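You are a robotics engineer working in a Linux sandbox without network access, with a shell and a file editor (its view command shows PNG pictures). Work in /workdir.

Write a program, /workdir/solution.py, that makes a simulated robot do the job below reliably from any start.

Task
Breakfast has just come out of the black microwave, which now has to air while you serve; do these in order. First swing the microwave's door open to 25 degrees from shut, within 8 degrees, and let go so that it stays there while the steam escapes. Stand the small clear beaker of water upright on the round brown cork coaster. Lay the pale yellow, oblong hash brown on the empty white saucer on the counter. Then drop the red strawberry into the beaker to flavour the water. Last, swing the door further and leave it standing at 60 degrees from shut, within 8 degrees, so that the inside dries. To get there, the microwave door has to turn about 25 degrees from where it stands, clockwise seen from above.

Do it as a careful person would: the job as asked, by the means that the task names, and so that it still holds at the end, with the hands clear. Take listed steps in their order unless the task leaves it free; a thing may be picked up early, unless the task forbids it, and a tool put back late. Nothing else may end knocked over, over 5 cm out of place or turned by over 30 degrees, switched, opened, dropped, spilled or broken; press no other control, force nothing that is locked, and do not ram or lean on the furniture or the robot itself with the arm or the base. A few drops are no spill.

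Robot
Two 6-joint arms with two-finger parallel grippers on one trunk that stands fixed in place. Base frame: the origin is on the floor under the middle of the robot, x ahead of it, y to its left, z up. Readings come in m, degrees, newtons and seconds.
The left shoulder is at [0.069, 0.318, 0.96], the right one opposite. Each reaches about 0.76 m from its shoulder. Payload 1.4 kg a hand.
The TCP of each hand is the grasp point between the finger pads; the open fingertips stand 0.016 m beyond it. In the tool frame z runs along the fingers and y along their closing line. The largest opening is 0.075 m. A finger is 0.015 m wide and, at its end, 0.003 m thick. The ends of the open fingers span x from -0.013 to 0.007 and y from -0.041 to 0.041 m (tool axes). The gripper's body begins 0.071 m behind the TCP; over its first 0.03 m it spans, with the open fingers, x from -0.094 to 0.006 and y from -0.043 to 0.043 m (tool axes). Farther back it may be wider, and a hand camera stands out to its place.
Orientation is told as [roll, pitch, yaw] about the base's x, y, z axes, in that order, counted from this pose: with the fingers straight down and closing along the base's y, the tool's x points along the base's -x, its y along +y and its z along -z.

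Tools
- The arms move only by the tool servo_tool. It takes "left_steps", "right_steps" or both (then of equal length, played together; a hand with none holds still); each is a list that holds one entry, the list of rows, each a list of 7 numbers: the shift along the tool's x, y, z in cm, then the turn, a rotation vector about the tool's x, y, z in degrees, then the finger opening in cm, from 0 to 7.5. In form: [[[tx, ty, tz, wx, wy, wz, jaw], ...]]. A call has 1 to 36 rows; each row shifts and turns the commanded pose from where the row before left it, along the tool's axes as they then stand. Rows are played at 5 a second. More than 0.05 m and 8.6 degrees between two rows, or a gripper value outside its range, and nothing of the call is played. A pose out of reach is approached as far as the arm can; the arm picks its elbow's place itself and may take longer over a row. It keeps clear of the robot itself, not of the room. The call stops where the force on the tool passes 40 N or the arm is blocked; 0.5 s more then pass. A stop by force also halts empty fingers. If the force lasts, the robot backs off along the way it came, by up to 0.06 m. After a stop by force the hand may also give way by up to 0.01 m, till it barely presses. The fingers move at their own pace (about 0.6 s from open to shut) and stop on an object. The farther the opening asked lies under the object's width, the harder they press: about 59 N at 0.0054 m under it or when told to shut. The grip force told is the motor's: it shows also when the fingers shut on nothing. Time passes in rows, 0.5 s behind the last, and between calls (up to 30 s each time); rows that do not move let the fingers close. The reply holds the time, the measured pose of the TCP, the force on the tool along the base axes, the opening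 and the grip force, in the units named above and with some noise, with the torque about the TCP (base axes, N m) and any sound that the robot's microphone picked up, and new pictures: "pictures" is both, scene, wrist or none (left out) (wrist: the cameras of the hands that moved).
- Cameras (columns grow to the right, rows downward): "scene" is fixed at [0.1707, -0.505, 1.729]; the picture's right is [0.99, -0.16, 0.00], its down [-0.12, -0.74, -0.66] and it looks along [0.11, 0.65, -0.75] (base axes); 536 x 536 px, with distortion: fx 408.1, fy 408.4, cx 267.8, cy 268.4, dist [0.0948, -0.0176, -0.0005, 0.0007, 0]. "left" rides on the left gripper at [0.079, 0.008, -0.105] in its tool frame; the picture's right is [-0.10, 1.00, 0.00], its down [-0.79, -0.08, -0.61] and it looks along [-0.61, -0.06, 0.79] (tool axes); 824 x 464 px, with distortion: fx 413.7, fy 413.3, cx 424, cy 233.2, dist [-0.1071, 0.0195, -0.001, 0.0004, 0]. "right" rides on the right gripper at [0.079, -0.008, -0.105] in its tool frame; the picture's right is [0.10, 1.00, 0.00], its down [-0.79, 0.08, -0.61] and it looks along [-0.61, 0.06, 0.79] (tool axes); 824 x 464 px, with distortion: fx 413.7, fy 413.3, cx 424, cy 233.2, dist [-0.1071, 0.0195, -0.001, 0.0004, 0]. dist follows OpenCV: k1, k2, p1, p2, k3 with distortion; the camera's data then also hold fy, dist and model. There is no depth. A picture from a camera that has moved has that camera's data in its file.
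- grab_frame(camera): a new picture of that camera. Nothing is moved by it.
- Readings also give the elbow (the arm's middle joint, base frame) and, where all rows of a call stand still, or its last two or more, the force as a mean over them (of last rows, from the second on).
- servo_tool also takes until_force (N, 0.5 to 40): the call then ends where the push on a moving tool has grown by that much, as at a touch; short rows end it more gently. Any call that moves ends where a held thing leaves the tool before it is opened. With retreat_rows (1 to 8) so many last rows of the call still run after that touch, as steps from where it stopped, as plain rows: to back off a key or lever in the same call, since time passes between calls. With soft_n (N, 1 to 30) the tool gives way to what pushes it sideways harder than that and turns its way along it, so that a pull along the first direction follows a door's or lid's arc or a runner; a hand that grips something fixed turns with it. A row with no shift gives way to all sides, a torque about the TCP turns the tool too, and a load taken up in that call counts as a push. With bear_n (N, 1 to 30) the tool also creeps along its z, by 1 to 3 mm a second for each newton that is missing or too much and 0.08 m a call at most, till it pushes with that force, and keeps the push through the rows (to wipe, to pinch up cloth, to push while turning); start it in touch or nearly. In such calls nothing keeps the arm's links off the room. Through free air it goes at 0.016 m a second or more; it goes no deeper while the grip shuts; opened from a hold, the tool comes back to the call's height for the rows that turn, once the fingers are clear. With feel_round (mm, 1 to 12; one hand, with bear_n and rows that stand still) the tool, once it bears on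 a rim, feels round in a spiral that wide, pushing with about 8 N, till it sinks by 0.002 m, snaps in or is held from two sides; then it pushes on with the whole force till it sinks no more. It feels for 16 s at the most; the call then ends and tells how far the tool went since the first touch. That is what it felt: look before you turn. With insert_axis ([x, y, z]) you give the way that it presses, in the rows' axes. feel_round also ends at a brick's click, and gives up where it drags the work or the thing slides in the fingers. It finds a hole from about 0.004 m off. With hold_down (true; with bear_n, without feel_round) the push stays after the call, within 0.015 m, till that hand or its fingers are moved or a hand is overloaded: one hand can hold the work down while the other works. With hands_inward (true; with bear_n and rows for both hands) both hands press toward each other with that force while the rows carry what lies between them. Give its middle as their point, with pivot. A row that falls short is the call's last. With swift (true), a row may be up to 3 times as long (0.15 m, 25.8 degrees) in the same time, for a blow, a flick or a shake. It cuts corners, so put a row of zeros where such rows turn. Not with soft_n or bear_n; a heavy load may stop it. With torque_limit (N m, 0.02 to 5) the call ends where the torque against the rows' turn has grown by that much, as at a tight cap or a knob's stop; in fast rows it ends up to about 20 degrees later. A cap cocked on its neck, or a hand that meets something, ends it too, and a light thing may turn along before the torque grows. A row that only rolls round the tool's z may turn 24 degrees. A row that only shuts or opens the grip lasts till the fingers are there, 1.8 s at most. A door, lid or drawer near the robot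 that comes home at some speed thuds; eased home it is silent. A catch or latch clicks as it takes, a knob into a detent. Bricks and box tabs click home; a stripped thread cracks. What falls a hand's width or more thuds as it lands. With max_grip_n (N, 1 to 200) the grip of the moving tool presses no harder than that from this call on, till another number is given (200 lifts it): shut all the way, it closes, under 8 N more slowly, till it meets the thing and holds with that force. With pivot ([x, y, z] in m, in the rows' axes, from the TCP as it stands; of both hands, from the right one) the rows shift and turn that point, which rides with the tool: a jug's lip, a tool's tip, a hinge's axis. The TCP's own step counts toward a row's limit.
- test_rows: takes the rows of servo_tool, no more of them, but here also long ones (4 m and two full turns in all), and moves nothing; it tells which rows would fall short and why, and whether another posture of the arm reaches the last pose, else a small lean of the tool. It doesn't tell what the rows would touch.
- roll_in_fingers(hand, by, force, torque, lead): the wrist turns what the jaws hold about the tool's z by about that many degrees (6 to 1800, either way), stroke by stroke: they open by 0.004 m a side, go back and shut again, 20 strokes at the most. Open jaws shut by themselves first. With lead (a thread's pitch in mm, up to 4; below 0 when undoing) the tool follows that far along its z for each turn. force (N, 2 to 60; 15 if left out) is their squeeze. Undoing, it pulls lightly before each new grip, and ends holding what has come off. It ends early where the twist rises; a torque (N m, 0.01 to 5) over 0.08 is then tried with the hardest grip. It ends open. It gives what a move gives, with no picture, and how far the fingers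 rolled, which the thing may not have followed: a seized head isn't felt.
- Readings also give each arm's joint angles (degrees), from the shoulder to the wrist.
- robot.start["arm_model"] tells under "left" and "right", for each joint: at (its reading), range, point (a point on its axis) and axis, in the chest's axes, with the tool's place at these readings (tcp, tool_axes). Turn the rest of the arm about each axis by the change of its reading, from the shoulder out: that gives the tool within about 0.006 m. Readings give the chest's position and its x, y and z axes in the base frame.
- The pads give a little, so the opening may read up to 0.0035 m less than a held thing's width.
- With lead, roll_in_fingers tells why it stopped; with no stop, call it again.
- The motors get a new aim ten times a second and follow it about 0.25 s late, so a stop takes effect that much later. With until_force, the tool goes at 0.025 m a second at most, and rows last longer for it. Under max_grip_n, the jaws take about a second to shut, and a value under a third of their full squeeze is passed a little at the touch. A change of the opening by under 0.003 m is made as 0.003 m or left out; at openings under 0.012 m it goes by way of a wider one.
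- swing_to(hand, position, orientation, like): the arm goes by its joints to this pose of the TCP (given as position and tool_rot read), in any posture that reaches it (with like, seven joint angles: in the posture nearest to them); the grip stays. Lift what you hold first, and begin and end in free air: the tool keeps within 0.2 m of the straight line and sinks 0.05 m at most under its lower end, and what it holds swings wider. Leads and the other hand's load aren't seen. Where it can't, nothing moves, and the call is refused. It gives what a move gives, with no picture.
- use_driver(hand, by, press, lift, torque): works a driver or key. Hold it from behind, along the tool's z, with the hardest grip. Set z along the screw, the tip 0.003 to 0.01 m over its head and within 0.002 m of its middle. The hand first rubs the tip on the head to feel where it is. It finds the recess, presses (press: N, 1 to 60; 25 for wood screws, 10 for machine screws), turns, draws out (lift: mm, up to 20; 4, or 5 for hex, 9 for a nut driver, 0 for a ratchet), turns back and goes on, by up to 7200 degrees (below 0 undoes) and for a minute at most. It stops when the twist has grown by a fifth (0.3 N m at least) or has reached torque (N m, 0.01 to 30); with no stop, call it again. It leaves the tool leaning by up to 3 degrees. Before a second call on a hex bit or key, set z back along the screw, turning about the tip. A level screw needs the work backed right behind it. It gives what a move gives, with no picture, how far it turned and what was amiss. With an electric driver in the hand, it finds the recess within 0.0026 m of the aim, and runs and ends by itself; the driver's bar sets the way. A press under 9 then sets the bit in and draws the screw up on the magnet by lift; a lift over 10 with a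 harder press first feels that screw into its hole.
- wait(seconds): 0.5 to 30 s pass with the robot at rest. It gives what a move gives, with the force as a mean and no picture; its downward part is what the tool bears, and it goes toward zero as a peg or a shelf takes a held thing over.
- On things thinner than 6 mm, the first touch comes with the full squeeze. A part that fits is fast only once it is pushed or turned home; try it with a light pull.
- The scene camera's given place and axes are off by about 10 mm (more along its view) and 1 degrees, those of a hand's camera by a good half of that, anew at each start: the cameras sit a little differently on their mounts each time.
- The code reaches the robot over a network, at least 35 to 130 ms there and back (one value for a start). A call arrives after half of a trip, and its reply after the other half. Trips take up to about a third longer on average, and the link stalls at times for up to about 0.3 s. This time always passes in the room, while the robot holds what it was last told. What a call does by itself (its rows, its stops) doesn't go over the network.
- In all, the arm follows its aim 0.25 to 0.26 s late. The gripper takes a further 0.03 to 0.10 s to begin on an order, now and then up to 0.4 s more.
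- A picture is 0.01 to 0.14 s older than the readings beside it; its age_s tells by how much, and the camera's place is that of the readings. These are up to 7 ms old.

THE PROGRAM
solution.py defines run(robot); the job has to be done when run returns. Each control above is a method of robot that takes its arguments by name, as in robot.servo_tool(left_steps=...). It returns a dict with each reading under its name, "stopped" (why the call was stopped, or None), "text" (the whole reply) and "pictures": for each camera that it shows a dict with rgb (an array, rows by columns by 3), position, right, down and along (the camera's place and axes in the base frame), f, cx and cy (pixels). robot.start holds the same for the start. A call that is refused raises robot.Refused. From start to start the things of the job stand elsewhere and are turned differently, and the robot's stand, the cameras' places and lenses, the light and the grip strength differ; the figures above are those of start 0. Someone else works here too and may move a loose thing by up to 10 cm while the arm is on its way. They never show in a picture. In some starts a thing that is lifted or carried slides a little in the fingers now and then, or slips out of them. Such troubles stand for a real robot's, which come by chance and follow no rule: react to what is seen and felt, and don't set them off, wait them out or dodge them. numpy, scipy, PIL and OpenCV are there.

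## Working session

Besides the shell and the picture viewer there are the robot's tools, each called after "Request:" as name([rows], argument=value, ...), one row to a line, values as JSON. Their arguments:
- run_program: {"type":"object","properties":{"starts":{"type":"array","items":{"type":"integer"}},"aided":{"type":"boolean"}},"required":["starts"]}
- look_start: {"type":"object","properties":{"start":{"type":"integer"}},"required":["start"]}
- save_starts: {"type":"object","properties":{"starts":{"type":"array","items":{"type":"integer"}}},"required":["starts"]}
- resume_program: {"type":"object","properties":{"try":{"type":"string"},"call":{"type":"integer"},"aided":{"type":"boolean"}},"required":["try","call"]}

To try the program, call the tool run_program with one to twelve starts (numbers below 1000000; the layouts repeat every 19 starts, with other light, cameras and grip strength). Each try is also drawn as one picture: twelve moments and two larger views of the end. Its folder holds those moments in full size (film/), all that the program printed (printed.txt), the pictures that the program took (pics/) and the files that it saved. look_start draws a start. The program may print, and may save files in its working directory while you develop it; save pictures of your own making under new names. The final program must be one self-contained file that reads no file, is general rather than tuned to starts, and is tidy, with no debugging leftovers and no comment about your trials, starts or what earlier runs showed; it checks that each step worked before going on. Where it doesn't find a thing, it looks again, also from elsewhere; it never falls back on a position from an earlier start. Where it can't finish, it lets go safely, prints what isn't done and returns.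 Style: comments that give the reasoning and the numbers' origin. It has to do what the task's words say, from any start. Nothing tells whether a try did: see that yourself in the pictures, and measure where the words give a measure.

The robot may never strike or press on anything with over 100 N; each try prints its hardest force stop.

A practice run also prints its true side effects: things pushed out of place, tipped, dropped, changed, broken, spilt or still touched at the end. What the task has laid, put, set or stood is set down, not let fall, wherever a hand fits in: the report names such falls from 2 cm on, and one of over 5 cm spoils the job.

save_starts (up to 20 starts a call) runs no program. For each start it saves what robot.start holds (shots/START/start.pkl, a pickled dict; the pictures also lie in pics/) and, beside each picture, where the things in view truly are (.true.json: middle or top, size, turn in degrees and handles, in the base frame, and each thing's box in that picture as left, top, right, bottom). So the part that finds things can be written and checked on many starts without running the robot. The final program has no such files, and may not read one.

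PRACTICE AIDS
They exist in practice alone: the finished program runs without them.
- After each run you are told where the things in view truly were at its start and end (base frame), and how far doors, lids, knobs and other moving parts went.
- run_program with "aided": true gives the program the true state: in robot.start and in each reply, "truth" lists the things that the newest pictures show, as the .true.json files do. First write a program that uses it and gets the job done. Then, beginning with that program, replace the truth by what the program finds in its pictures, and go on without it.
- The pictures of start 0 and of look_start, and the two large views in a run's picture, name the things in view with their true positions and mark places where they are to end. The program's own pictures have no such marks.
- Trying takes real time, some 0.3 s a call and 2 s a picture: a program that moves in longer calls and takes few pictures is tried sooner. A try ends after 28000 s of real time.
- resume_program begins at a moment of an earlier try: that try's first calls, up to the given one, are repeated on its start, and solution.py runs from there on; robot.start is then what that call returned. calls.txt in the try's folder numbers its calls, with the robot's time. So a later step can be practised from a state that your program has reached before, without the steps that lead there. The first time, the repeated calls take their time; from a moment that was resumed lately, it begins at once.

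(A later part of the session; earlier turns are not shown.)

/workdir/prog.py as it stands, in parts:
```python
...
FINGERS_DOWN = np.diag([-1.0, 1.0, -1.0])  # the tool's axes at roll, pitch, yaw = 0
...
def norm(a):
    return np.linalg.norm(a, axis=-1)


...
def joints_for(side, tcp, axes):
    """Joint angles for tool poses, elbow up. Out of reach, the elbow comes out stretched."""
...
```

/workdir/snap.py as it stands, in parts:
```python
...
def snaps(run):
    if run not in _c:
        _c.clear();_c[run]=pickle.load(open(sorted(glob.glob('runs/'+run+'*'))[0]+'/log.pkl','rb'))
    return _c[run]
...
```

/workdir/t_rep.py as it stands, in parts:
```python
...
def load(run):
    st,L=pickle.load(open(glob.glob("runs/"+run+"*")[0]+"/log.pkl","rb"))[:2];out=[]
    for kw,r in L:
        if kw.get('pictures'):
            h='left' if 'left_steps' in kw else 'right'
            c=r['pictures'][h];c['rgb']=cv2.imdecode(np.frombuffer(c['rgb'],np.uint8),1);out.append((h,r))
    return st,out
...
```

```bash
cd /workdir && cat src/f_job.py
```

```text
# ---------------------------------------------------------------------------------- job

@dataclass
class Grip:
    """How a thing is taken and where it goes."""
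    pinch: tuple  # the point of the tool that comes to lie over the thing's origin,
    height: float  # this high, or as much higher as keeps the fingertips off the counter
    width: float  # the opening on the thing
    opening: float  # the opening on the way to it
    release: float  # and to let it go
    force: float
    hover: float  # from this far back the fingertips pass over it
    onto: Shape  # what it is put on or in
    rest: float  # the height of its foot over the counter when it is let go
    tips: float  # the least height of the fingertips over that
    above: float  # how much higher it arrives, to clear the rim of its goal
    # The holds to choose from, the best of each first: the hand's heading from the thing's,
    # a skew added to that, tilt, lean, and a shift along the thing.
    turns: tuple
    skews: tuple
    tilts: tuple
    leans: tuple = (0,)
    shifts: tuple = (0,)


TIP_CLEARANCE = 0.003  # of the fingertips over the counter: twice the error left after looking
GRIPS = {
    # Held well above its centre of mass, the beaker hangs upright by itself.
    BEAKER: Grip(pinch=(0, 0, 0), height=0.056, width=0.059, opening=WIDE_OPEN, release=WIDE_OPEN, force=15, hover=0.075,
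                 onto=COASTER, rest=COASTER.height, tips=0, above=0.02,
                 turns=tuple(range(0, 360, 12)), skews=(0,), tilts=(30, 20, 10, 40, 48)),
    # Soft food keeps a dent from 7 N on. Both are taken across, where they are widest.
    HASH_BROWN: Grip(pinch=(0, 0, 0.010), height=0.008, width=0.054, opening=0.068, release=0.063, force=3.0, hover=0.036,
                     onto=SAUCER, rest=IN_SAUCER, tips=0, above=0.025,
                     turns=(0, 180), skews=(0, 8, -8, 16, -16),
                     tilts=(10, 0, 5, 15, 20, 25, 30, 38, 46, -5, -10, -20),
                     leans=(0, 6, -6), shifts=(0, 0.01, -0.01)),
    # Fingertips that open inside the beaker would wedge in it, so they stay above its rim.
    STRAWBERRY: Grip(pinch=(-0.002, 0, 0.006), height=0.0155, width=0.032, opening=0.055, release=0.041, force=3.0,
                     hover=0.045, onto=BEAKER, rest=COASTER.height + BEAKER.height, tips=0.011, above=0.016,
                     turns=(0, 180), skews=(0, 12, -12, 24, -24, 36, -36),
                     tilts=(10, 0, 20, 30, 40, 48, -10), leans=(0, 10, -10, 18, -18)),
}

# Poses (x, y, z, heading, tilt) in front of the counter and 0.2 m above it. From the first
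# ones the cameras see the whole worktop and the microwave; at the others an arm waits.
SURVEY = {"left": ((0.24, 0.42, 1.05, 25, 33), (0.25, 0.36, 1.05, 12, 28), (0.25, 0.32, 1.04, 0, 16),
                   (0.28, 0.20, 1.05, -10, 14), (0.28, 0.05, 1.05, -30, 16)),
          "right": ((0.28, -0.15, 1.05, 20, 14), (0.28, 0.0, 1.05, 30, 20), (0.28, -0.02, 1.04, 0, 22))}
PARKING = {"left": ((0.24, 0.31, 1.04, 0, 18), (0.24, 0.25, 1.05, -15, 18)),
           "right": ((0.24, -0.26, 1.04, 10, 18), (0.24, -0.21, 1.05, 20, 18))}
HANDLE_OPENING, HANDLE_FORCE = 0.042, 40  # the catch may take up to 40 N
HANDLE_RELEASE = 0.027  # a finger that opened farther might nudge the door behind the bar
# From this height the fingers clear the beaker, wherever it may have been put.
SEARCH_HEIGHT = 0.125
ATTEMPTS = 6


def listed(poses):
    return [(np.array(pose[:3]), hand_axes(*pose[3:])) for pose in poses]


def tips_above(pose, opening, height):
    """The tool poses, raised if need be to keep the fingertips at this height."""
    corners = block([-0.005, -opening / 2, 0.016], [0.007, opening / 2, 0.016])
    lowest = pose[0][..., 2] + (pose[1][..., 2, :] @ corners.T).min(axis=-1)
    return pose[0] + np.multiply.outer(np.maximum(height - lowest, 0), UP), pose[1]


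def cheapest(cost, count):
    """Indices of the count lowest finite costs."""
    order = np.argsort(cost)[:count]
    return order[np.isfinite(cost[order])]


class Job:
    def __init__(self, robot):
        self.world = Map()
        self.room = Room(self.world)
        self.left, self.right = self.hands = [Hand(robot, name, self.room) for name in ("left", "right")]
        self.left.other, self.right.other = self.right, self.left
        self.tried = []  # the tool poses of the holds begun in the present step

    def repetition(self, poses):
        """A cost that makes a second attempt differ from the first, if another hold is as good."""
        return sum(1.5 * np.exp(-(way_length(tried, poses) / 0.04) ** 2) for tried in self.tried)

    # -------------------------------------------------------------------------- looking

    def look(self, hand, shot=None):
        """Takes a picture and updates the map and the pose of what the hand holds."""
        read, picture, gap = shot or hand.photograph()
        view = self.world.open_view(hand.side, read, hand.mount, picture, gap)
        if hand.load:
            self.check_load(hand, view)
        self.world.take_in(view)
        if self.room.clutter and not hand.load and len(view.sightings) > 1:
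            self.room.clutter.carve(view)
        return view

    def survey(self):
        """Finds the cameras' mounts, the things, the microwave and the clutter."""
        for hand in self.hands:
            hand.set_jaw(WIDE_OPEN)
            hand.move(raised(hand.pose, max(0.97 - hand.pose[0][2], 0)), step=TRAVEL)
        self.park(self.right)
        views = []
        for hand in self.hands:
            shots = []
            for pose in listed(SURVEY[hand.name]):
                hand.travel([pose])
                shots.append(hand.photograph())
            for pose in listed(PARKING[hand.name]) + listed(SURVEY[hand.name]):
                if hand.find_mount(shots):
                    break
                hand.travel([(pose[0] + [0.04, 0, 0], pose[1])])  # more counter behind the tips
                shots.append(hand.photograph())
            views += [self.look(hand, shot) for shot in shots]
            self.park(hand)
        # The early pictures carve the clutter with what is known of the arms' errors by now.
        self.room.clutter = Clutter(self.world)
        state = self.world.state.copy()
        for slots in self.world.arm_slots.values():
            state[slots[-6:]] = 0
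        for view in views:
            view.camera = view.camera_at(state)
            self.room.clutter.carve(view)
        return True

    def park(self, hand):
        spots = listed(PARKING[hand.name])
        if min(way_length(hand.pose, spot) for spot in spots) > 0.03:
            hand.travel(spots)

    def nearest_hand(self, point):
        return min(self.hands, key=lambda hand: norm((hand.pose[0] - point)[:2]) - 0.5 * hand.side * point[1])

    def viewpoints(self, hand, point, tilts):
        """Reachable poses, the best first, that point the fingers at the point from afar."""
        heading, tilt, distance = grid(range(-100, 101, 20), tilts, (0.13, 0.16, 0.2))
        axes = hand_axes(heading, tilt)
        position = point - distance[:, None] * axes[..., 2]
        cost = hand.strain(position, axes) + 3 * way_length(hand.pose, (position, axes))
        return [(position[index], axes[index]) for index in cheapest(cost, 60)]

    def inspect(self, hand, point, found, tilts=(5, 20, 35), views=3):
        """Looks at the point from different sides till found(view) holds."""
        self.park(hand.other)
        poses = self.viewpoints(hand, point, tilts)
        for _ in range(views):
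            if not poses:
                break
            taken = poses[hand.travel(poses[:6])]
            if found(self.look(hand)):
                return True
            poses = [pose for pose in poses if norm(turn_between(pose[1], taken[1])) > 0.55]
        return False

    def find(self, thing):
        """Makes sure that the map holds the thing, searching the worktop if it doesn't."""
        if thing.known or thing.held:
            return
        for hand in self.hands:
            hand.rise(SEARCH_HEIGHT)
        last = self.world.place(thing.shape)
        if last[:2].any() and self.inspect(self.nearest_hand(last), last, lambda view: thing.known):
            return
        for hand in self.hands:
            self.park(hand.other)
            for shift, swing in ((0, 0), (0.04, 12)):  # the fingers hide other parts the second time
                for position, axes in listed(SURVEY[hand.name]):
                    try:
                        hand.travel([(position + [shift, 0, 0], about_z(swing) @ axes)])
                    except Trouble:
                        continue
                    self.look(hand)
                    if thing.known:
                        return
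        raise Trouble(f"the {thing.name} is nowhere to be seen")

    # ------------------------------------------------------------------------- the door

    def handle_poses(self, angle, aside, tilt, height):
        """Tool poses on the handle; aside is 0 when facing the door, 90 from its free edge."""
        hinge, _ = self.world.pose(OVEN)
        heading = self.world.heading(self.world.oven) - angle
        position = hinge + about_z(heading) @ HANDLE_AT + np.multiply.outer(height, UP)
        return position, hand_axes(heading + aside, tilt)

    def door_plans(self, hand, target):
        """Ways to hold the handle from the door's angle to the target, the best first."""
        aside, slide, tilt, height = grid(range(-20, 111, 10), range(-30, 31, 15),
                                          (55, 65, 75, 85), (0.14, 0.17, 0.195))
        # The round bar lets the hand slide about it, but the less the better.
        cost = (slide / 30) ** 2 + ((tilt - 80) / 40) ** 2
        start = self.world.door_angle
        if start < 5:  # the catch is pulled open best from straight in front
            cost += (aside / 50) ** 2
        cost += self.repetition(self.handle_poses(np.full(len(cost), start), aside, tilt, height))
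        for share, back in ((0, 0), (1, 0), (0.5, 0), (0, 0.06), (1, 0.05)):
            live = np.isfinite(cost)
            angle = start + share * (target - start)
            poses = self.handle_poses(np.full(live.sum(), angle), (aside + share * slide)[live],
                                      tilt[live], height[live])
            cost[live] += 0.4 * hand.strain(*backed_off(poses, back), gap=HANDLE_OPENING,
                                            without=[HANDLE], door_angles=angle)
        return [(aside[i], slide[i], tilt[i], height[i]) for i in cheapest(cost, 8)]

    def see_door(self, hand):
        oven = self.world.oven
        self.find(oven)
        if not oven.fresh:
            position, axes = self.world.pose(HANDLE)
            if not self.inspect(hand, position + axes @ HANDLE_AT + 0.14 * UP,
                                lambda view: oven.fresh, tilts=(45, 60, 75)):
                self.world.doubt_door(self.world.door_angle, 15)
                raise Trouble("the door's handle is not where it should be")

    def pull_door(self, hand, target):
        world = self.world
        plans = self.door_plans(hand, target)
        if not plans:  # no one hold lasts all the way; the next attempt goes on from half way
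            target = (world.door_angle + target) / 2
            plans = self.door_plans(hand, target)
        self.park(hand.other)
        hand.set_jaw(WIDE_OPEN)
        aside, slide, tilt, height = plans[hand.travel(
            [backed_off(self.handle_poses(world.door_angle, plan[0], *plan[2:]), 0.06) for plan in plans])]
        self.tried.append(self.handle_poses(world.door_angle, aside, tilt, height))
        self.look(hand)
        if not world.oven.fresh:
            # While it is shut, the oven can be searched for afresh.
            world.oven.known = world.door_doubt() > 0
            hand.move(backed_off(hand.pose, 0.05))
            raise Trouble("the door's handle is not in front of the hand")
        hand.set_jaw(HANDLE_OPENING)
        start = world.door_angle
        on_handle = self.handle_poses(start, aside, tilt, height)
        hand.move(backed_off(on_handle, 0.025))
        hand.settle(0.002)
        try:
            hand.move(on_handle, until_force=TOUCH_FORCE)
            hand.set_jaw(0, max_grip_n=HANDLE_FORCE)
            if not 0.008 < hand.gap < 0.02:
                raise Trouble("the fingers missed the door's handle")
            shares = np.linspace(0, 1, int(abs(target - start) / 1.2) + 3)
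            shares = 0.5 - 0.5 * np.cos(np.pi * shares)
            arc = self.handle_poses(start + shares * (target - start), aside + shares * slide,
                                    np.full(len(shares), tilt), np.full(len(shares), height))
            hand.play(*world.read_pose(hand.side, *arc))
        finally:
            # The door stands where the hand is now, unless the bar slipped out on the way.
            hinge, axes = world.pose(OVEN)
            reach = (hand.pose[0] - hinge) @ axes
            angle = np.degrees(np.arctan2(-reach[0], -reach[1]) - np.arctan2(-HANDLE_AT[0], -HANDLE_AT[1]))
            world.doubt_door(max(angle, 0), 2 if hand.gap > 0.008 else 15)
            hand.set_jaw(HANDLE_RELEASE if hand.jaw == 0 else hand.jaw)
            hand.move(backed_off(hand.pose, 0.05))
            hand.set_jaw(WIDE_OPEN)
        self.look(hand)

    def swing_door(self, target):
        """One attempt; True once the door is seen to stand within 4 of the 8 degrees allowed."""
        hand = self.left
        self.find(self.world.oven)
        if abs(self.world.door_angle - target) > 4:
            self.pull_door(hand, target)
        self.see_door(hand)
        return abs(self.world.door_angle - target) <= 4

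    # ------------------------------------------------------------------ the loose things

    def grasp_poses(self, shape, turns, skews, tilts, leans, shifts):
        grip = GRIPS[shape]
        place, turned = self.world.pose(shape)
        axes = hand_axes(heading_of(turned) + turns + skews, tilts, leans)
        position = place + np.multiply.outer(shifts, turned[:, 0]) + grip.height * UP - axes @ grip.pinch
        return tips_above((position, axes), grip.opening, place[2] + TIP_CLEARANCE)

    def load_after(self, shape, plan, pose):
        """How the thing lies in fingers that shut at the pose: centred and square to them."""
        turns, _, tilts, _, _ = plan
        position = (self.world.place(shape) - pose[0]) @ pose[1] * [1, 0, 1]
        return shape, position, hand_axes(turns, tilts).T

    def goal_of(self, shape):
        """Where the thing's foot is to be when it is let go."""
        grip = GRIPS[shape]
        return self.world.place(grip.onto) * [1, 1, 0] + (self.world.level + grip.rest) * UP

    @staticmethod
    def release_poses(load, goal, turns, pitches):
        """Tool poses that have the load level and centred at the goal, turned and pitched."""
        shape, position, axes = load
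< truncated lines 295-305 >
...g, pitches = grid(range(-140, 141, 10), (0, -15, 15, -30, 30) if rolled else (0,))
        turns = heading_of(now @ load[2]) + swing
        poses = self.release_poses(load, goal, turns, pitches)
        cost = 0.5 * (swing / 60) ** 2 + 0.3 * (pitches / 15) ** 2
        around = dict(gap=grip.release, without=[shape, *self.under(goal)])
        cost += hand.strain(*poses, load=load_spheres(*load), **around)
        for pose in (raised(poses, grip.above), backed_off(poses, grip.hover)):
            cost += 0.3 * hand.strain(*pose, load=np.zeros((0, 4)), **around)
        return turns, pitches, cost

    def grasp_plans(self, shape):
        """Pairs of a hand and a hold that allows a good release too, the best first."""
        grip, plans = GRIPS[shape], []
        holds = np.array(grid(grip.turns, grip.skews, grip.tilts, grip.leans, grip.shifts))
        _, skews, tilts, leans, shifts = holds
        poses = self.grasp_poses(shape, *holds)
        around = dict(gap=grip.opening, without=[shape, *self.under(self.world.place(shape))])
        for hand in self.hands:
            # The farthest skew, lean and shift each cost about as much as 0.015 less clearance.
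            cost = ((tilts - grip.tilts[0]) / 30) ** 2 + 4 * ramp(-hand.side * self.world.place(shape)[1], 0, 0.4)
            cost += self.repetition(poses)
            for values, weight in ((skews, 16 if shape is HASH_BROWN else 2.5), (leans, 1.5), (shifts, 1.0)):
                cost += weight * (values / max(abs(values).max(), 1e-9)) ** 2
            for weight, pose in ((1, poses), (0.3, raised(poses, 0.02)), (0.3, backed_off(poses, grip.hover))):
                live = np.isfinite(cost)
                cost[live] += weight * hand.strain(pose[0][live], pose[1][live], **around)
            for index in cheapest(cost, 30):
                pose = poses[0][index], poses[1][index]
                load = self.load_after(shape, holds[:, index], pose)
                total = cost[index] + self.release_plans(hand, load, self.goal_of(shape), pose[1])[2].min()
                if np.isfinite(total):
                    plans.append((total, hand, holds[:, index]))
        return [plan[1:] for plan in sorted(plans, key=lambda plan: plan[0])]

    def under(self, point):
        """The things that the point lies on or in."""
        return [thing.shape for thing in self.world.standing()
                if point[2] > self.world.level + 0.002
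                and norm((point - self.world.place(thing.shape))[:2]) < thing.shape.radius]

    def pick_up(self, shape):
        """Takes the thing and returns the hand; looks twice on the way, for it may be moved."""
        world, grip, thing = self.world, GRIPS[shape], self.world.things[shape]
        for hand in self.hands:  # the plans count on the idle arm being out of the way
            if hand.pose[0][1] * hand.side < 0.2:
                self.park(hand)
        plans = self.grasp_plans(shape)
        if not plans:  # more pictures carve away more of what seems to be in the way
            self.inspect(self.nearest_hand(world.place(shape)), world.place(shape), lambda view: False)
            raise Trouble(f"no hand can take the {shape.name}")
        hand = plans[0][0]
        plans = [hold for taker, hold in plans if taker is hand][:6]
        self.park(hand.other)

        plan = plans[hand.travel([backed_off(self.grasp_poses(shape, *plan), grip.hover) for plan in plans])]
        hand.set_jaw(grip.opening)
        planned = grasp = self.grasp_poses(shape, *plan)
        self.tried.append(grasp)
        try:
            for back, allowed in ((grip.hover / 2, 0.012), (0, 0.005), (0, 0.004)):
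                self.look(hand)
                if not (thing.fresh if allowed > 0.004 else thing.known):
                    raise Trouble(f"the {shape.name} is not in front of the hand")
                planned, grasp = grasp, self.grasp_poses(shape, *plan)
                if norm(grasp[0] - planned[0]) > allowed or norm(turn_between(grasp[1], planned[1])) > 0.2:
                    raise Trouble(f"the {shape.name} has been moved")
                goal = backed_off(grasp, back)
                hand.move(goal, until_force=TOUCH_FORCE)
                hand.settle()
            load = self.load_after(shape, plan, hand.pose)
            hand.grasp(grip.width, grip.force)
            if not grip.width - 0.009 < hand.gap < grip.width + 0.012:
                raise Trouble(f"the fingers did not close on the {shape.name}")
        except Trouble:
            hand.set_jaw(grip.opening)
            depth = (planned[0] - hand.pose[0]) @ hand.pose[1][:, 2]
            hand.move(backed_off(hand.pose, max(grip.hover - depth, 0)))
            hand.set_jaw(WIDE_OPEN)
            raise
        hand.load = load
        thing.held = True
        return hand

    def check_load(self, hand, view):
        """Measures how the load lies in the fingers, and hides it from the map."""
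        shape, position, axes = hand.load
        tcp, tool = hand.pose
        # It can slide along the pads and swing about the closing line. Water stays level.
        swing, start = (0.01, np.eye(3)) if shape is BEAKER else (0.15, tool @ axes)
        # A small outline says little about the distance, so the food is held to the shorter
        # way that it can slide: the berry sinks, the flat hash brown moves along.
        along, sinking = {BEAKER: (0.004, 0.005), HASH_BROWN: (0.004, 0.0015), STRAWBERRY: (0.0007, 0.005)}[shape]
        spread = np.array([along, 0.001, sinking, 0.01, swing, swing])
        forward = np.cross(tool[:, 1], UP) / norm(tool[:2, 1])
        frame = np.stack([forward, tool[:, 1], np.cross(forward, tool[:, 1])], axis=-1)
        fits = [Sighting(view, shape, tcp + tool @ position, start, spread, frame=frame, reach=reach,
                         by_colour=shape is not BEAKER) for reach in (10, 24)]
        view.held = best = max(fits, key=lambda sighting: sighting.merit)
        if best.convincing(0.25, 0.55):
            hand.load = shape, (best.position - tcp) @ tool, axes if shape is BEAKER else tool.T @ best.axes
        outline = view.cover(shape.points @ (tool @ hand.load[2]).T + tcp + tool @ hand.load[1])
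        view.free = view.free * (1 - cv2.dilate(outline, np.ones((7, 7))))

    def holds(self, hand):
        return hand.gap > GRIPS[hand.load[0]].width - 0.012

    def look_with_load(self, hand):
        if self.holds(hand):
            self.look(hand)
        if not self.holds(hand):
            raise Trouble(f"the {hand.load[0].name} slipped out of the fingers")

    def unload(self, hand, spread):
        """Enters the load in the map where it is now, or under there."""
        shape, position, axes = hand.load
        tcp, tool = hand.pose
        thing, place = self.world.things[shape], tcp + tool @ position
        self.world.put(thing, place, heading_of(tool @ axes), spread)
        thing.lift, thing.fresh, hand.load = self.world.lift_at(shape, place), False, None

    def let_go(self, hand, release):
        """Lowers the load to the release pose, opens and draws back."""
        grip = GRIPS[hand.load[0]]
        hand.move(raised(release, 0.008))
        hand.settle()
        # 3 mm too low, which the soft joints take up, so that it rests before it is let go.
        hand.move(raised(release, -0.003), step=0.004)
        self.unload(hand, 0.008)
        hand.set_jaw(grip.release)
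        hand.sag = np.zeros(6)
        hand.move(backed_off(release, grip.hover))
        hand.set_jaw(WIDE_OPEN)
        if hand.gap < WIDE_OPEN - 0.005:  # the fingers are wedged in the beaker: put it back
            hand.move(raised(release, -0.003), step=0.004)
            hand.set_jaw(0.015)
            hand.move(raised(release, grip.hover))
            hand.set_jaw(WIDE_OPEN)

    def carry(self, hand, goal):
        """Brings the load over the goal, and returns its turn and pitch there."""
        turns, pitches, cost = self.release_plans(hand, hand.load, goal, hand.pose[1])
        plans = [(turns[index], pitches[index]) for index in cheapest(cost, 6)]
        above = GRIPS[hand.load[0]].above
        plan = plans[hand.travel([raised(self.release_poses(hand.load, goal, *plan), above)
                                  for plan in plans])]
        hand.settle(0.003)
        self.look_with_load(hand)
        return plan

    def look_around(self, hand, thing):
        """Looks for the thing past the load, which is kept level, from farther back."""
        position, axes = hand.pose
        behind = axes @ [1, 0, -1] * [1, 1, 0]  # the camera's side
        behind /= norm(behind)
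        for back, swing in ((0.05, 25), (0.05, -25), (0.11, 25), (0.11, -25)):
            turned = about_z(swing)
            goal = position + back * turned @ behind + 0.02 * UP, turned @ axes
            if np.isfinite(hand.strain(goal[0][None], goal[1][None])[0]) and hand.route(goal):
                hand.travel([goal])
                self.look_with_load(hand)
                if thing.fresh:
                    return
        raise Trouble(f"the {thing.name} is not to be seen past the {hand.load[0].name}")

    def set_down(self, hand):
        """Carries the load to its goal, makes sure that this is still there, and lets go."""
        shape = hand.load[0]
        onto = self.world.things[GRIPS[shape].onto]
        hand.move(raised(hand.pose, 0.025))
        hand.settle(0.004)
        self.look_with_load(hand)
        just_seen = False  # from beside it, for the load may hide it from straight above
        for _ in range(4):
            if onto.known:
                plan = self.carry(hand, self.goal_of(shape))
                release = self.release_poses(hand.load, self.goal_of(shape), *plan)
            if not (onto.fresh or onto.known and just_seen):
                self.look_around(hand, onto)
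                just_seen = True
            elif norm((release[0] - hand.pose[0])[:2]) < 0.012 and release[0][2] < hand.pose[0][2] - 0.008:
                return self.let_go(hand, release)
        raise Trouble(f"the {onto.name} is not under the hand")

    def put_aside(self, hand, origin):
        """Sets the load down where it was taken from or, if that is no longer free, nearby."""
        world, shape = self.world, hand.load[0]
        x, y = grid(np.arange(0.34, 0.5, 0.02), np.arange(-0.2, 0.3, 0.02))
        spots = np.stack([x, y, world.level + 0 * x], axis=-1)
        spots = spots[self.room.distance(spots + 0.003 * UP, [], world.door_angle)[0] > shape.radius + 0.02]
        for spot in [origin, *spots[np.argsort(norm(spots - origin))[:6]]]:
            try:
                plan = self.carry(hand, spot)
                return self.let_go(hand, self.release_poses(hand.load, spot, *plan))
            except Trouble:
                if not hand.load or not self.holds(hand):
                    return

    def recover(self, hand, origin):
        """After trouble with a load: empties the hand and looks where the thing is now."""
        thing = self.world.things[hand.load[0]]
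        hand.set_jaw(0)  # shuts on nothing if the load is gone
        if self.holds(hand):
            self.put_aside(hand, origin)
        if hand.load and not self.holds(hand):
            self.unload(hand, 0.02)
            hand.rise(SEARCH_HEIGHT)
            hand.set_jaw(WIDE_OPEN)
        if not hand.load:
            self.confirm(hand, thing)

    def confirm(self, hand, thing):
        """Looks at a thing that has left the fingers till it is seen, wherever that is."""
        world = self.world
        place = world.place(thing.shape)
        found = lambda view: thing.fresh
        if thing.shape is STRAWBERRY:  # it lies in the beaker, or else has to be found anew
            thing.known = False

            def found(view):
                thing.held = not thing.fresh and world.in_beaker(view)
                return thing.fresh or thing.held
        if not found(self.look(hand)) and not self.inspect(hand, place, found):
            thing.known = False

    def at_goal(self, shape):
        world, thing = self.world, self.world.things[shape]
        if shape is STRAWBERRY:
            return thing.held
        # The beaker's foot is wholly on the coaster up to 0.021 from the middle.
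        return thing.known and norm((world.place(shape) - self.goal_of(shape))[:2]) < 0.018

    def serve(self, shape):
        """One attempt; True once the thing is seen at its goal."""
        for thing in self.world.things.values():
            self.find(thing)
        if self.at_goal(shape):
            return True
        origin = self.world.place(shape)
        hand = self.pick_up(shape)
        try:
            self.set_down(hand)
        except Trouble:
            if hand.load:
                self.recover(hand, origin)
            raise
        self.confirm(hand, self.world.things[shape])
        return self.at_goal(shape)

    # ------------------------------------------------------------------------ the whole

    def put_back(self):
        """Serves again what has since been seen away from its goal."""
        return all(self.serve(shape) for shape in (BEAKER, HASH_BROWN)
                   if self.world.things[shape].known and not self.at_goal(shape))

    def attempt(self, step):
        self.tried = []
        for _ in range(ATTEMPTS):
            try:
                if step():
                    return True
            except Trouble as trouble:
                print("Trouble:", trouble)
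                if any(hand.load for hand in self.hands):
                    return False
        return False

    def finish(self):
        """Leaves the hands open and clear of everything."""
        for hand in self.hands:
            try:
                if hand.load:  # no planned way was left, so it is lowered till it rests
                    tcp, tool = hand.pose
                    foot = (tcp + tool @ hand.load[1])[2] - self.world.level
                    try:
                        hand.move(raised(hand.pose, -foot), step=0.004, until_force=TOUCH_FORCE)
                    finally:
                        self.unload(hand, 0.02)
                        hand.set_jaw(WIDE_OPEN)
                hand.rise(SEARCH_HEIGHT)
            except Trouble as trouble:
                print("Trouble:", trouble)


def run(robot):
    job = Job(robot)
    steps = [("the look round", job.survey),
             ("the door at 25 degrees", lambda: job.swing_door(25)),
             ("the beaker on the coaster", lambda: job.serve(BEAKER)),
             ("the hash brown on the saucer", lambda: job.serve(HASH_BROWN)),
             ("the strawberry in the beaker", lambda: job.put_back() and job.serve(STRAWBERRY)),
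             ("the door at 60 degrees", lambda: job.put_back() and job.swing_door(60))]
    for index, (name, step) in enumerate(steps):
        if not job.attempt(step):
            print("Not done:", ", ".join(name for name, _ in steps[index:]))
            break
    job.finish()
```

```bash
cd /workdir && cat src/z_dev.py; cat snap.py; cat t_cov.py; cat solution.py | head -80
```

```text
# ------------------------------------------------------------ development logging (not final)
import pickle, time, traceback
np.set_printoptions(precision=4, suppress=True, linewidth=200)
_LOG = []; _SNAP = []; _F = None; _T = {}; _N = [0]; _JOB = []
_NAME = {'cork coaster': COASTER, 'side saucer': SAUCER, 'hash brown': HASH_BROWN, 'strawberry': STRAWBERRY, 'water beaker': BEAKER}
def _log(*a):
    print(*a, file=_F, flush=True)
class _Proxy:
    def __init__(s, r): s.r = r; s.start = r.start; s.Refused = r.Refused; s.n = 0; s.note(r.start)
    def note(s, r):
        for t in r.get('truth') or []: _T[t['name']] = t
    def servo_tool(s, **kw):
        h = 'left' if 'left_steps' in kw else 'right'; rows = np.array(kw[h + '_steps'][0])
        r = s.r.servo_tool(**kw); s.n += 1; s.note(r); _LOG.append((kw, r))
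        extra = [l for l in r['text'].split('\n') if not l.startswith(('left', 'right', 'time', 'chest', 'truth'))]
        hand = [x for x in _JOB[0].hands if x.name == h][0]
        p = np.array(r[h + '_position'])
        _log(' #%d t%.1f %s n%d jaw%.1f' % (s.n, r['time'], h[0], len(rows), rows[-1, 6]), p, 'err', ((p - hand.wanted[0]) * 1000).round(1), '%.1f' % np.degrees(norm(turn_between(hand.wanted[1], Rotation.from_euler('xyz', r[h + '_tool_rot'], degrees=True).as_matrix() @ FINGERS_DOWN))), 'F', r[h + '_force'], 'gap', r[h + '_finger_gap'], r[h + '_grip_force'],
             {k: v for k, v in kw.items() if 'steps' not in k and k != 'pictures'} or '', r['stopped'] or '', ' / '.join(extra)[:200])
        return r
def _draw(view, m, held):
    im = np.array(view.picture['rgb']).copy()
    for sh in [t.shape for t in m.standing()] + ([HANDLE, DOOR] if m.oven.known else []):
        P = m.points(sh)
        if view.depth(P).min() > .02: cv2.polylines(im, [(cv2.convexHull(view.project(P).astype(np.float32)) * 16).astype(np.int32)], True, (0, 255, 255), 1, cv2.LINE_AA, 4)
    for s in view.sightings + held:
        for e in getattr(s, 'edges', []): cv2.circle(im, tuple(int(x) for x in e * 16), 20, (255, 0, 255) if s in held else (0, 255, 0), -1, cv2.LINE_AA, 4)
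    cv2.drawContours(im, cv2.findContours((view.free < .5).astype('uint8'), cv2.RETR_LIST, cv2.CHAIN_APPROX_SIMPLE)[0], -1, (255, 0, 0), 1)
    cv2.putText(im, str(_N[0]), (5, 25), 0, .9, (255, 255, 0), 2)
    cv2.imwrite('ov_%02d.jpg' % _N[0], im[..., ::-1], [1, 88])
_look = Job.look
def _look2(self, hand, shot=None):
    m = self.world; shot = shot or hand.photograph()
    _SNAP.append(dict(state=m.state.copy(), cov=m.covariance.copy(), things={t.name: {k: v for k, v in vars(t).items() if k != 'shape'} for t in [*m.things.values(), m.oven]}, looked=dict(m.looked_from), colour=dict(m.counter_colour),
                      side=hand.side, mount=hand.mount, load=hand.load and (hand.load[0].name, *hand.load[1:]), shot=shot, truth=dict(_T)))
    view = _look(self, hand, shot); _N[0] += 1
    held = [view.held] if hasattr(view, 'held') else []
    _draw(view, m, held)
    err = {sh: ((m.place(sh)[:2] - _T[n]['centre'][:2] - (about_z(_T[n]['yaw'])[:2, 0] * .0046 if sh is STRAWBERRY else 0)) * 1000).round().astype(int).tolist() for n, sh in _NAME.items() if n in _T}
    _log('LOOK', _N[0], hand.name[0], 'lev %.4f door %.1f' % (m.level, m.door_angle), ' '.join('%s v%.1f s%.2f f%.1f x%.0f%s|' % (s.shape.name[:4], s.visible, s.support, s.filled, s.surprise, err.get(s.shape, '')) for s in view.sightings),
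         'LOST ' + str([t.name for t in m.things.values() if not t.known]) if not all(t.known for t in m.things.values()) else '',
         'HELD %s %s rot %s %s' % (hand.load[0].name, (hand.load[1] * 1000).round(1), np.degrees(turn_between(np.eye(3), hand.pose[1] @ hand.load[2])).round(), 'v%.1f s%.2f true %s' % (held[0].visible, held[0].support, [((np.array(_T[n]['centre']) - hand.pose[0] - hand.pose[1] @ (hand.load[1] + hand.load[2] @ (sh.points.min(0) + sh.points.max(0)) / 2)) * 1000).round() for n, sh in _NAME.items() if sh is hand.load[0] and n in _T])) if hand.load else '')
    return view
Job.look = _look2
def _wrap(cls, name, show=lambda a: ''):
    f = getattr(cls, name)
    def g(self, *a, **k):
        _log('>>', name, show(a))
        try: return f(self, *a, **k)
        except Trouble as t: _log('!!', name, t); raise
    setattr(cls, name, g)
for _n in ('pull_door', 'set_down', 'let_go', 'inspect', 'see_door', 'look_around', 'put_aside', 'recover', 'confirm'): _wrap(Job, _n)
_wrap(Job, 'pick_up', lambda a: a[0].name)
_ib = Map.in_beaker
def _ib2(self, view):
    r = _ib(self, view); _log('RED %.3f' % view.redness); return r
Map.in_beaker = _ib2
_sj = Hand.set_jaw
def _sj2(self, o, **k):
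    if o == 0 or self.jaw == 0:
        p, R = self.pose; y = R[:, 1]
        _log('JAW', o, self.name, 'true', p, 'h%.0f t%.0f lean%.0f' % (np.degrees(np.arctan2(-y[0], y[1])), np.degrees(np.arccos(-R[2, 2])), np.degrees(np.arcsin(y[2]))), 'z-level %.4f' % (p[2] - self.world.level))
    return _sj(self, o, **k)
Hand.set_jaw = _sj2
_init = Job.__init__
def _init2(self, robot):
    _init(self, robot); _JOB[:] = [self]
Job.__init__ = _init2
_run = run
def run(robot):
    global _F
    _F = open('log.txt', 'w'); _LOG.clear(); _SNAP.clear(); _N[0] = 0; _T.clear(); t0 = time.time()
    try: _run(_Proxy(robot))
    except Exception:
        _log(traceback.format_exc()); print('CRASH', traceback.format_exc()[-300:])
    finally:
        for kw, r in [(None, robot.start)] + _LOG:
            for c in (r.get('pictures') or {}).values():
                if not isinstance(c['rgb'], bytes): c['rgb'] = cv2.imencode('.png', np.array(c['rgb']))[1].tobytes()
        pickle.dump((robot.start, _LOG, _SNAP), open('log.pkl', 'wb')); _log('END %.0fs' % (time.time() - t0)); _F.close()
"""restore the map before a logged look and redo the look with the present code"""
import sys,glob,types
from dev import *
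from prog import *
import prog
NAME={'cork coaster':COASTER,'side saucer':SAUCER,'hash brown':HASH_BROWN,'strawberry':STRAWBERRY,'water beaker':BEAKER}
SH={s.name:s for s in LOOSE_THINGS}
_c={}
def snaps(run):
    if run not in _c:
        _c.clear();_c[run]=pickle.load(open(sorted(glob.glob('runs/'+run+'*'))[0]+'/log.pkl','rb'))
    return _c[run]
def restore(run,n):
    st,L,S=snaps(run);s=S[n-1];job=Job(types.SimpleNamespace(start=st));m=job.world
    m.state=s['state'].copy();m.covariance=s['cov'].copy();m.looked_from=dict(s['looked']);m.counter_colour=dict(s['colour'])
    for t in [*m.things.values(),m.oven]: vars(t).update(s['things'][t.name])
    h=job.left if s['side']==1 else job.right;h.mount=s['mount'];h.load=s['load'] and (SH[s['load'][0]],*s['load'][1:])
    read,pic,gap=s['shot'];pic=dict(pic);pic['rgb']=cv2.imdecode(np.frombuffer(pic['rgb'],np.uint8),1);h.read=read;h.gap=gap
    return job,h,(read,pic,gap),s['truth']
def redo(run,n):
    job,h,shot,T=restore(run,n);v=job.look(h,shot);return job,h,v,T
def g(a,k=150,o=60): return np.clip(a*k+o,0,255).astype('uint8')
def desc(v): return ' '.join('%s v%.1f s%.2f f%.1f x%.0f|'%(s.shape.name[:4],s.visible,s.support,s.filled,s.surprise) for s in v.sightings)
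def dots(v,ss,im=None):
    im=np.array(v.picture['rgb']).copy() if im is None else np.dstack([im]*3)
    for s in ss:
        for part in s.shape.parts: cv2.polylines(im,[(cv2.convexHull(v.project(part@s.axes.T+s.position).astype(np.float32))*16).astype(np.int32)],True,(0,255,255),1,cv2.LINE_AA,4)
        for e in getattr(s,'edges',[]): cv2.circle(im,tuple(int(x) for x in e*16),24,(0,255,0),-1,cv2.LINE_AA,4)
    return im
def held_err(job,h,T):
    sh,p,A=h.load;n=[k for k in NAME if NAME[k] is sh][0]
    return ((np.array(T[n]['centre'])-h.pose[0]-h.pose[1]@(p+A@(sh.points.min(0)+sh.points.max(0))/2))*1000).round()
def replay(run,upto,survey=8):
    """the job with its clutter after look upto (map taken from the log's snapshots)"""
    S=snaps(run)[2];views=[];job=None
    for n in range(1,upto+1):
        j,h,shot,T=restore(run,n)
        if job is not None and job.room.clutter: j.room.clutter=job.room.clutter;j.room.clutter.world=j.world
        job=j;v=job.look(h,shot);views.append(v)
        if n==survey:
            w=job.world;job.room.clutter=Clutter(w);state=w.state.copy()
            for slots in w.arm_slots.values(): state[slots[-6:]]=0
            for u in views:
                # views refer to their own map
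                u.camera=u.camera_at(state);job.room.clutter.carve(u)
    h.other.read=listed(PARKING[h.other.name])[0]
    return job,h,v,T
from snap import *
import time
run=sys.argv[1];S=snaps(run)[2];job,h,shot,T=restore(run,1);w=job.world;views=[]
for n in range(1,8):
    j2,h2,shot,T=restore(run,n);h=job.left if h2.side==1 else job.right;h.mount=h2.mount;h.read=h2.read;views.append(job.look(h,shot))
job.room.clutter=Clutter(w);state=w.state.copy()
for slots in w.arm_slots.values(): state[slots[-6:]]=0
for v in views: v.camera=v.camera_at(state);job.room.clutter.carve(v)
for h in job.hands: h.read=h.wanted=listed(PARKING[h.name])[0]
w.doubt_door(25,.5)
print({t.name:w.place(t.shape)[:2].round(2).tolist() for t in w.things.values()})
shape={'b':BEAKER,'h':HASH_BROWN,'s':STRAWBERRY}[sys.argv[2]]
if shape is not BEAKER: w.put(w.things[BEAKER],w.place(COASTER),0,.001);w.things[BEAKER].lift=.006
if shape is STRAWBERRY: w.put(w.things[HASH_BROWN],w.place(SAUCER),0,.001);w.things[HASH_BROWN].lift=.013
ys={'b':np.arange(.12,-.3,-.035),'h':np.arange(.36,-.02,-.03),'s':np.arange(.3,-.16,-.035)}[sys.argv[2]]
print('     ',*['%4.0f'%(y*100) for y in ys]);t0=time.time()
for x in np.arange(.63,.31,-.04):
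    row=[]
    for y in ys:
        c=''
        for hd in ([0,45,90,135] if shape is not BEAKER else [0]):
            w.put(w.things[shape],[x,y],hd,.001)
            if job.room.distance(w.points(shape)+.002*UP,[shape],25)[0].min()<.008: c+='#';continue
            p=job.grasp_plans(shape);c+=p[0][0].name[0] if p else '.'
        row.append('%4s'%c)
    print('%.2f '%x,*row,flush=True)
print(time.time()-t0)
import numpy as np
def run(robot):
    def go(jaws, dz=0, **k):
        r = robot.servo_tool(left_steps=[[[0,0,dz,0,0,0,j / 10] for j in jaws]], **k)
        return r['left_finger_gap'] * 1000, r['left_grip_force']
    f = open('grip.txt', 'w')
    rng = np.random.default_rng(1)
    w = 33.0; events = 0
    for i in range(80):
        go([w + 9, w + 9])
        o = w + 2 + rng.uniform(-.5, .5)
        g, F = go([o] * 3, max_grip_n=2); out = ['%.1f/%.1f' % (g, F)]
        while F < 1.5 and g > w - 7:
            o = min(o - .2, g - .6)
            go([o + 6], max_grip_n=200)
            g, F = go([o]); out.append('%.1f:%.1f/%.1f' % (o, g, F))
        out.append('hold %.1f/%.1f' % go([0, 0], max_grip_n=1.2))
        print(*out, file=f, flush=True)
        if g < w - 3:
            print('EVENT', i, file=f); w = g + .6; events += 1
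            if events == 2: break
    go([55, 55]); go([55] * 6, -0.8)
```

```bash
cd /workdir && cat > tmp_a.py <<'E'
from snap import *
import re
st,L,S=snaps('010_start6')
for j in st['arm_model']['left']['joints'] if 'joints' in st['arm_model']['left'] else []: print(j['range'],end=' ')
print()
D=[]
for kw,r in L:
    for nm,sd in(('left',1),('right',-1)):
        R=Rotation.from_euler('xyz',r[nm+'_tool_rot'],degrees=True).as_matrix()@FINGERS_DOWN
        q=joints_for(sd,np.array([r[nm+'_position']]),R[None])[0]
        D.append(q-np.delete(r[nm+'_joint angles'],2))
D=np.array(D);print(D.mean(0),abs(D).max(0))
# residuals in pick_up
res=[]
for f in sorted(glob.glob('runs/009*/log.txt')+glob.glob('runs/010*/log.txt')):
    on=False;row=[]
    for l in open(f):
        if l.startswith('>> pick_up'): on=True;row=[l.split()[2][:4]]
        elif on and l.startswith('JAW'): on=False;print(f[5:16],*row)
        elif on and l.startswith(' #') :
            e=np.array(re.search(r'err \[(.*?)\]',l).group(1).split(),float)
            if 'until_force' in l: row.append('|')
            if '|' in row: row.append('%.1f'%norm(e))
E
python tmp_a.py 2>&1 | cut -c1-150; grep -l "out of reach" runs/0{07,08,09,10}*/log.txt; grep -h "out of reach" runs/010*/log.txt | cut -c100-420 | head -5
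```

```text
[ 0.0007 -0.0021  0.0016 -0.0023 -0.0028  0.0035] [0.1772 0.1953 0.3517 0.2848 0.1483 0.1819]
009_start1/ beak | 1.6 0.7 0.7 | 2.8 2.0 3.5 0.8 0.8 | 0.3
009_start1/ hash | 1.0 1.0 | 1.7 0.8 0.7 | 0.2
009_start1/ stra | 3.4 1.9 2.7 1.8 1.4 1.4 | 3.0 0.7 0.8 | 0.6
009_start12 beak | 1.2 1.2 | 0.3 0.4 | 0.6
009_start12 hash | 2.7 3.6 1.7 1.7 3.7 3.3 | 4.7 1.5 1.3 | 1.5
009_start12 stra | 2.1 0.6 0.6 | 2.3 1.5 0.6 0.6 | 1.5 2.6 3.5 2.3 2.0
009_start13 beak | 2.0 1.5 0.4 0.5 | 1.1 1.1 | 0.9
009_start13 hash | 1.5 2.2 1.6 0.5 0.6 | 4.0 2.6 2.7 1.9 2.6 2.4 | 1.8 1.9 1.5
009_start13 stra | 2.0 1.0 1.0 | 1.7 1.4 1.4 | 1.3
009_start4/ beak | 2.7 0.3 0.5 | 4.6 0.5 0.5 | 1.2
009_start4/ hash | 3.4 1.1 0.9 | 2.0 0.8 0.8 | 1.6 1.3
009_start4/ stra | 2.8 3.5 1.6 1.7 1.4 1.4 | 2.4 2.7 2.7 1.9 1.8 1.8 | 1.7 1.5
009_start5/ beak | 2.0 1.6 1.3 1.4 | 0.9 0.9 | 1.3
009_start5/ hash | 1.7 1.7 1.2 1.2 | 1.6 1.5 1.2 1.3 | 2.2 1.1
009_start5/ stra | 3.4 1.5 1.4 | 1.6 0.6 0.6 | 1.7 1.5
009_start6/ beak | 2.1 1.7 1.1 1.1 | 3.3 0.5 0.5 | 0.9
009_start6/ hash | 5.5 3.2 1.8 2.1 1.8 1.7 | 4.4 0.9 0.9 | 1.5
009_start6/ stra | 1.8 2.3 3.9 1.4 1.4 | 3.7 0.9 0.8 | 2.1 1.8 1.6 1.5
009_start8/ beak | 1.3 1.5 | 2.0 2.3 0.9 0.8 | 1.0
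009_start8/ hash | 3.5 2.7 2.6 2.9 2.9 3.2 | 7.1 1.9 0.1 0.2 | 1.0
009_start8/ stra | 4.7 3.0 2.8 2.5 1.6 1.7 | 5.9 2.9 0.9 0.9 | 2.1 2.2 1.2
010_start11 beak | 0.0 0.1 | 0.5 0.5 | 0.4
010_start11 hash | 2.0 0.6 0.8 | 1.2 1.1 | 1.0
010_start11 stra | 3.5 3.1 2.7 1.9 2.9 2.6 | 1.7 1.5 1.4 | 1.3 1.8
010_start14 beak | 0.5 0.7 | 2.3 1.2 1.3 | 1.5 0.1
010_start14 hash | 3.5 0.3 0.3 | 2.2 1.5 1.5 1.5 0.9 | 1.4
010_start14 stra | 2.7 1.1 1.1 | 1.2 1.2 | 1.1 2.2
010_start15 beak | 0.9 0.8 | 0.7 0.7 | 0.3
010_start15 hash | 3.9 1.2 0.9 | 2.5 1.1 1.1 | 1.4
010_start15 stra | 2.0 2.1 1.0 1.0 | 3.3 1.1 1.1 | 2.1 2.8 2.2 0.8 2.6
010_start16 beak | 1.6 0.5 0.7 | 0.5 0.6 | 0.6
010_start16 hash | 3.9 4.0 3.6 3.5 2.9 3.0 | 18.4 18.2 18.3 17.8 17.7 17.8 | 18.8 18.9 18.6 18.7 18.7
010_start16 hash | 26.5 9.2 8.0 8.0 8.0 7.8 | 2.6 2.5 2.4 2.5 2.4 2.3 | 1.7 1.6 1.6 1.6 1.6
010_start17 beak | 1.1 1.2 | 3.4 2.4 2.7 2.8 1.0 0.9 | 0.9
010_start17 hash | 3.6 2.6 0.9 0.9 | 3.5 2.1 2.5 1.1 1.0 | 2.2 1.8 3.0 3.0 1.0
010_start17 stra | 1.5 3.6 3.2 2.7 1.3 1.2 | 6.0 4.7 1.7 2.4 0.9 2.8 | 3.2 4.7 2.3 1.4 1.6
010_start18 beak | 1.2 1.2 | 2.3 0.7 0.6 | 0.6
010_start18 hash | 2.7 1.5 1.9 2.1 0.7 0.7 | 1.4 1.4 | 1.8 0.5
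010_start18 hash | 1.4 1.4 | 1.3 1.5 | 1.9 2.7 1.9 2.6 3.4
010_start18 stra | 2.4 1.3 1.3 | 3.0 0.6 0.5 | 0.8 1.6
010_start5/ beak | 1.5 1.5 | 0.5 0.5 | 1.8 1.9 1.3
010_start5/ hash | 3.2 0.6 0.8 | 1.0 1.0 | 0.3
010_start5/ stra | 1.2 1.2 | 2.2 1.1 1.0 | 1.8 1.0 1.8
010_start6/ beak | 1.7 1.4 1.4 | 4.1 2.7 2.2 1.8 0.4 0.4 | 1.7 1.1
010_start6/ hash | 4.6 1.0 1.0 | 2.9 0.5 0.7 | 1.1
010_start6/ stra | 8.4 15.9 16.8 17.2 17.8 17.9 | 11.0 11.1 11.0 10.7 10.7 10.7 | 10.7 10.5 10.6 10.7 10.5 11.3
```

```bash
cd /workdir && cat > tmp_a.py <<'E'
import pickle,glob
for f in sorted(glob.glob('runs/00[89]*/log.pkl')+glob.glob('runs/010*/log.pkl')):
    st,L,S=pickle.load(open(f,'rb'))
    for i,(kw,r) in enumerate(L):
        for l in r['text'].split('\n'):
            if 'reach' in l or 'short' in l: print(f[5:16],i+1,r['stopped'],l[:260],r['left_joint angles' if l.startswith('left') else 'right_joint angles'])
print([(k,v if k!='joints' else [j['range'] for j in v]) for k,v in st['arm_model']['left'].items()] if isinstance(st['arm_model']['left'],dict) else st['arm_model']['left'])
E
python tmp_a.py 2>&1 | cut -c1-600 | tail -20; sed -n 288,310p src/f_job.py
```

```text
010_start16 91 None left hand out of reach, approached as far as the arm can: row 1 (row 1: the arm can't take that pose from this posture; short by 0.0 m and 5.0 degrees) [19.3, 30.0, 0.0, 87.4, 53.7, 83.5, 16.5]
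010_start6/ 92 None left hand out of reach, approached as far as the arm can: row 5 (row 5: joint 4 at its end (1 is at the shoulder); short by 0.006 m and 0.0 degrees) [6.0, 46.7, 0.0, 61.4, 86.6, 87.2, 1.8]
[('at', [0.25, 7.79, 0.0, 118.36, 53.36, 90.67, -0.2]), ('range', [[-148.0, 173.0], [-88.0, 118.0], [0.0, 0.0], [2.0, 175.0], [-88.0, 88.0], [2.0, 178.0], [-118.0, 118.0]]), ('point', [[0.06, 0.3, -0.0409], [0.08, 0.2999, 0.0], [0.08, 0.2999, 0.0], [0.1158, 0.2997, 0.2616], [0.349, 0.2987, 0.1655], [0.3891, 0.2986, 0.0919], [0.3499, 0.2992, 0.0562]]), ('axis', [[0.0, 0.0, -1.0], [0.0043, 1.0, 0.0], [0.0, 0.0, 0.0], [0.0043, 1.0, 0.0], [0.0043, 1.0, 0.0], [1.0, -0.0043, 0.0086], [-0.0087, -0.0117, 0.9999]]), ('slides', [False, False, False, False, False, False, False]), ('tcp', [0.3071, 0.301, 
        grip = GRIPS[shape]
        return self.world.place(grip.onto) * [1, 1, 0] + (self.world.level + grip.rest) * UP

    @staticmethod
    def release_poses(load, goal, turns, pitches):
        """Tool poses that have the load level and centred at the goal, turned and pitched."""
        shape, position, axes = load
        middle = (shape.points.min(axis=0) + shape.points.max(axis=0)) / 2
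        tool = about_z(turns) @ axes.T @ about_y(pitches)
        pose = goal + middle[2] * UP - tool @ (position + axes @ middle), tool
        return tips_above(pose, GRIPS[shape].release, goal[2] + GRIPS[shape].tips)

    def release_plans(self, hand, load, goal, now):
        """Turns, pitches and their costs for letting the load go; now: the tool's axes."""
        shape = load[0]
        grip = GRIPS[shape]
        rolled = shape is STRAWBERRY and goal[2] > self.world.level + 0.03  # it may drop in any way up
        swing, pitches = grid(range(-140, 141, 10), (0, -15, 15, -30, 30) if rolled else (0,))
        turns = heading_of(now @ load[2]) + swing
        poses = self.release_poses(load, goal, turns, pitches)
        cost = 0.5 * (swing / 60) ** 2 + 0.3 * (pitches / 15) ** 2
        around = dict(gap=grip.release, without=[shape, *self.under(goal)])
        cost += hand.strain(*poses, load=load_spheres(*load), **around)
```

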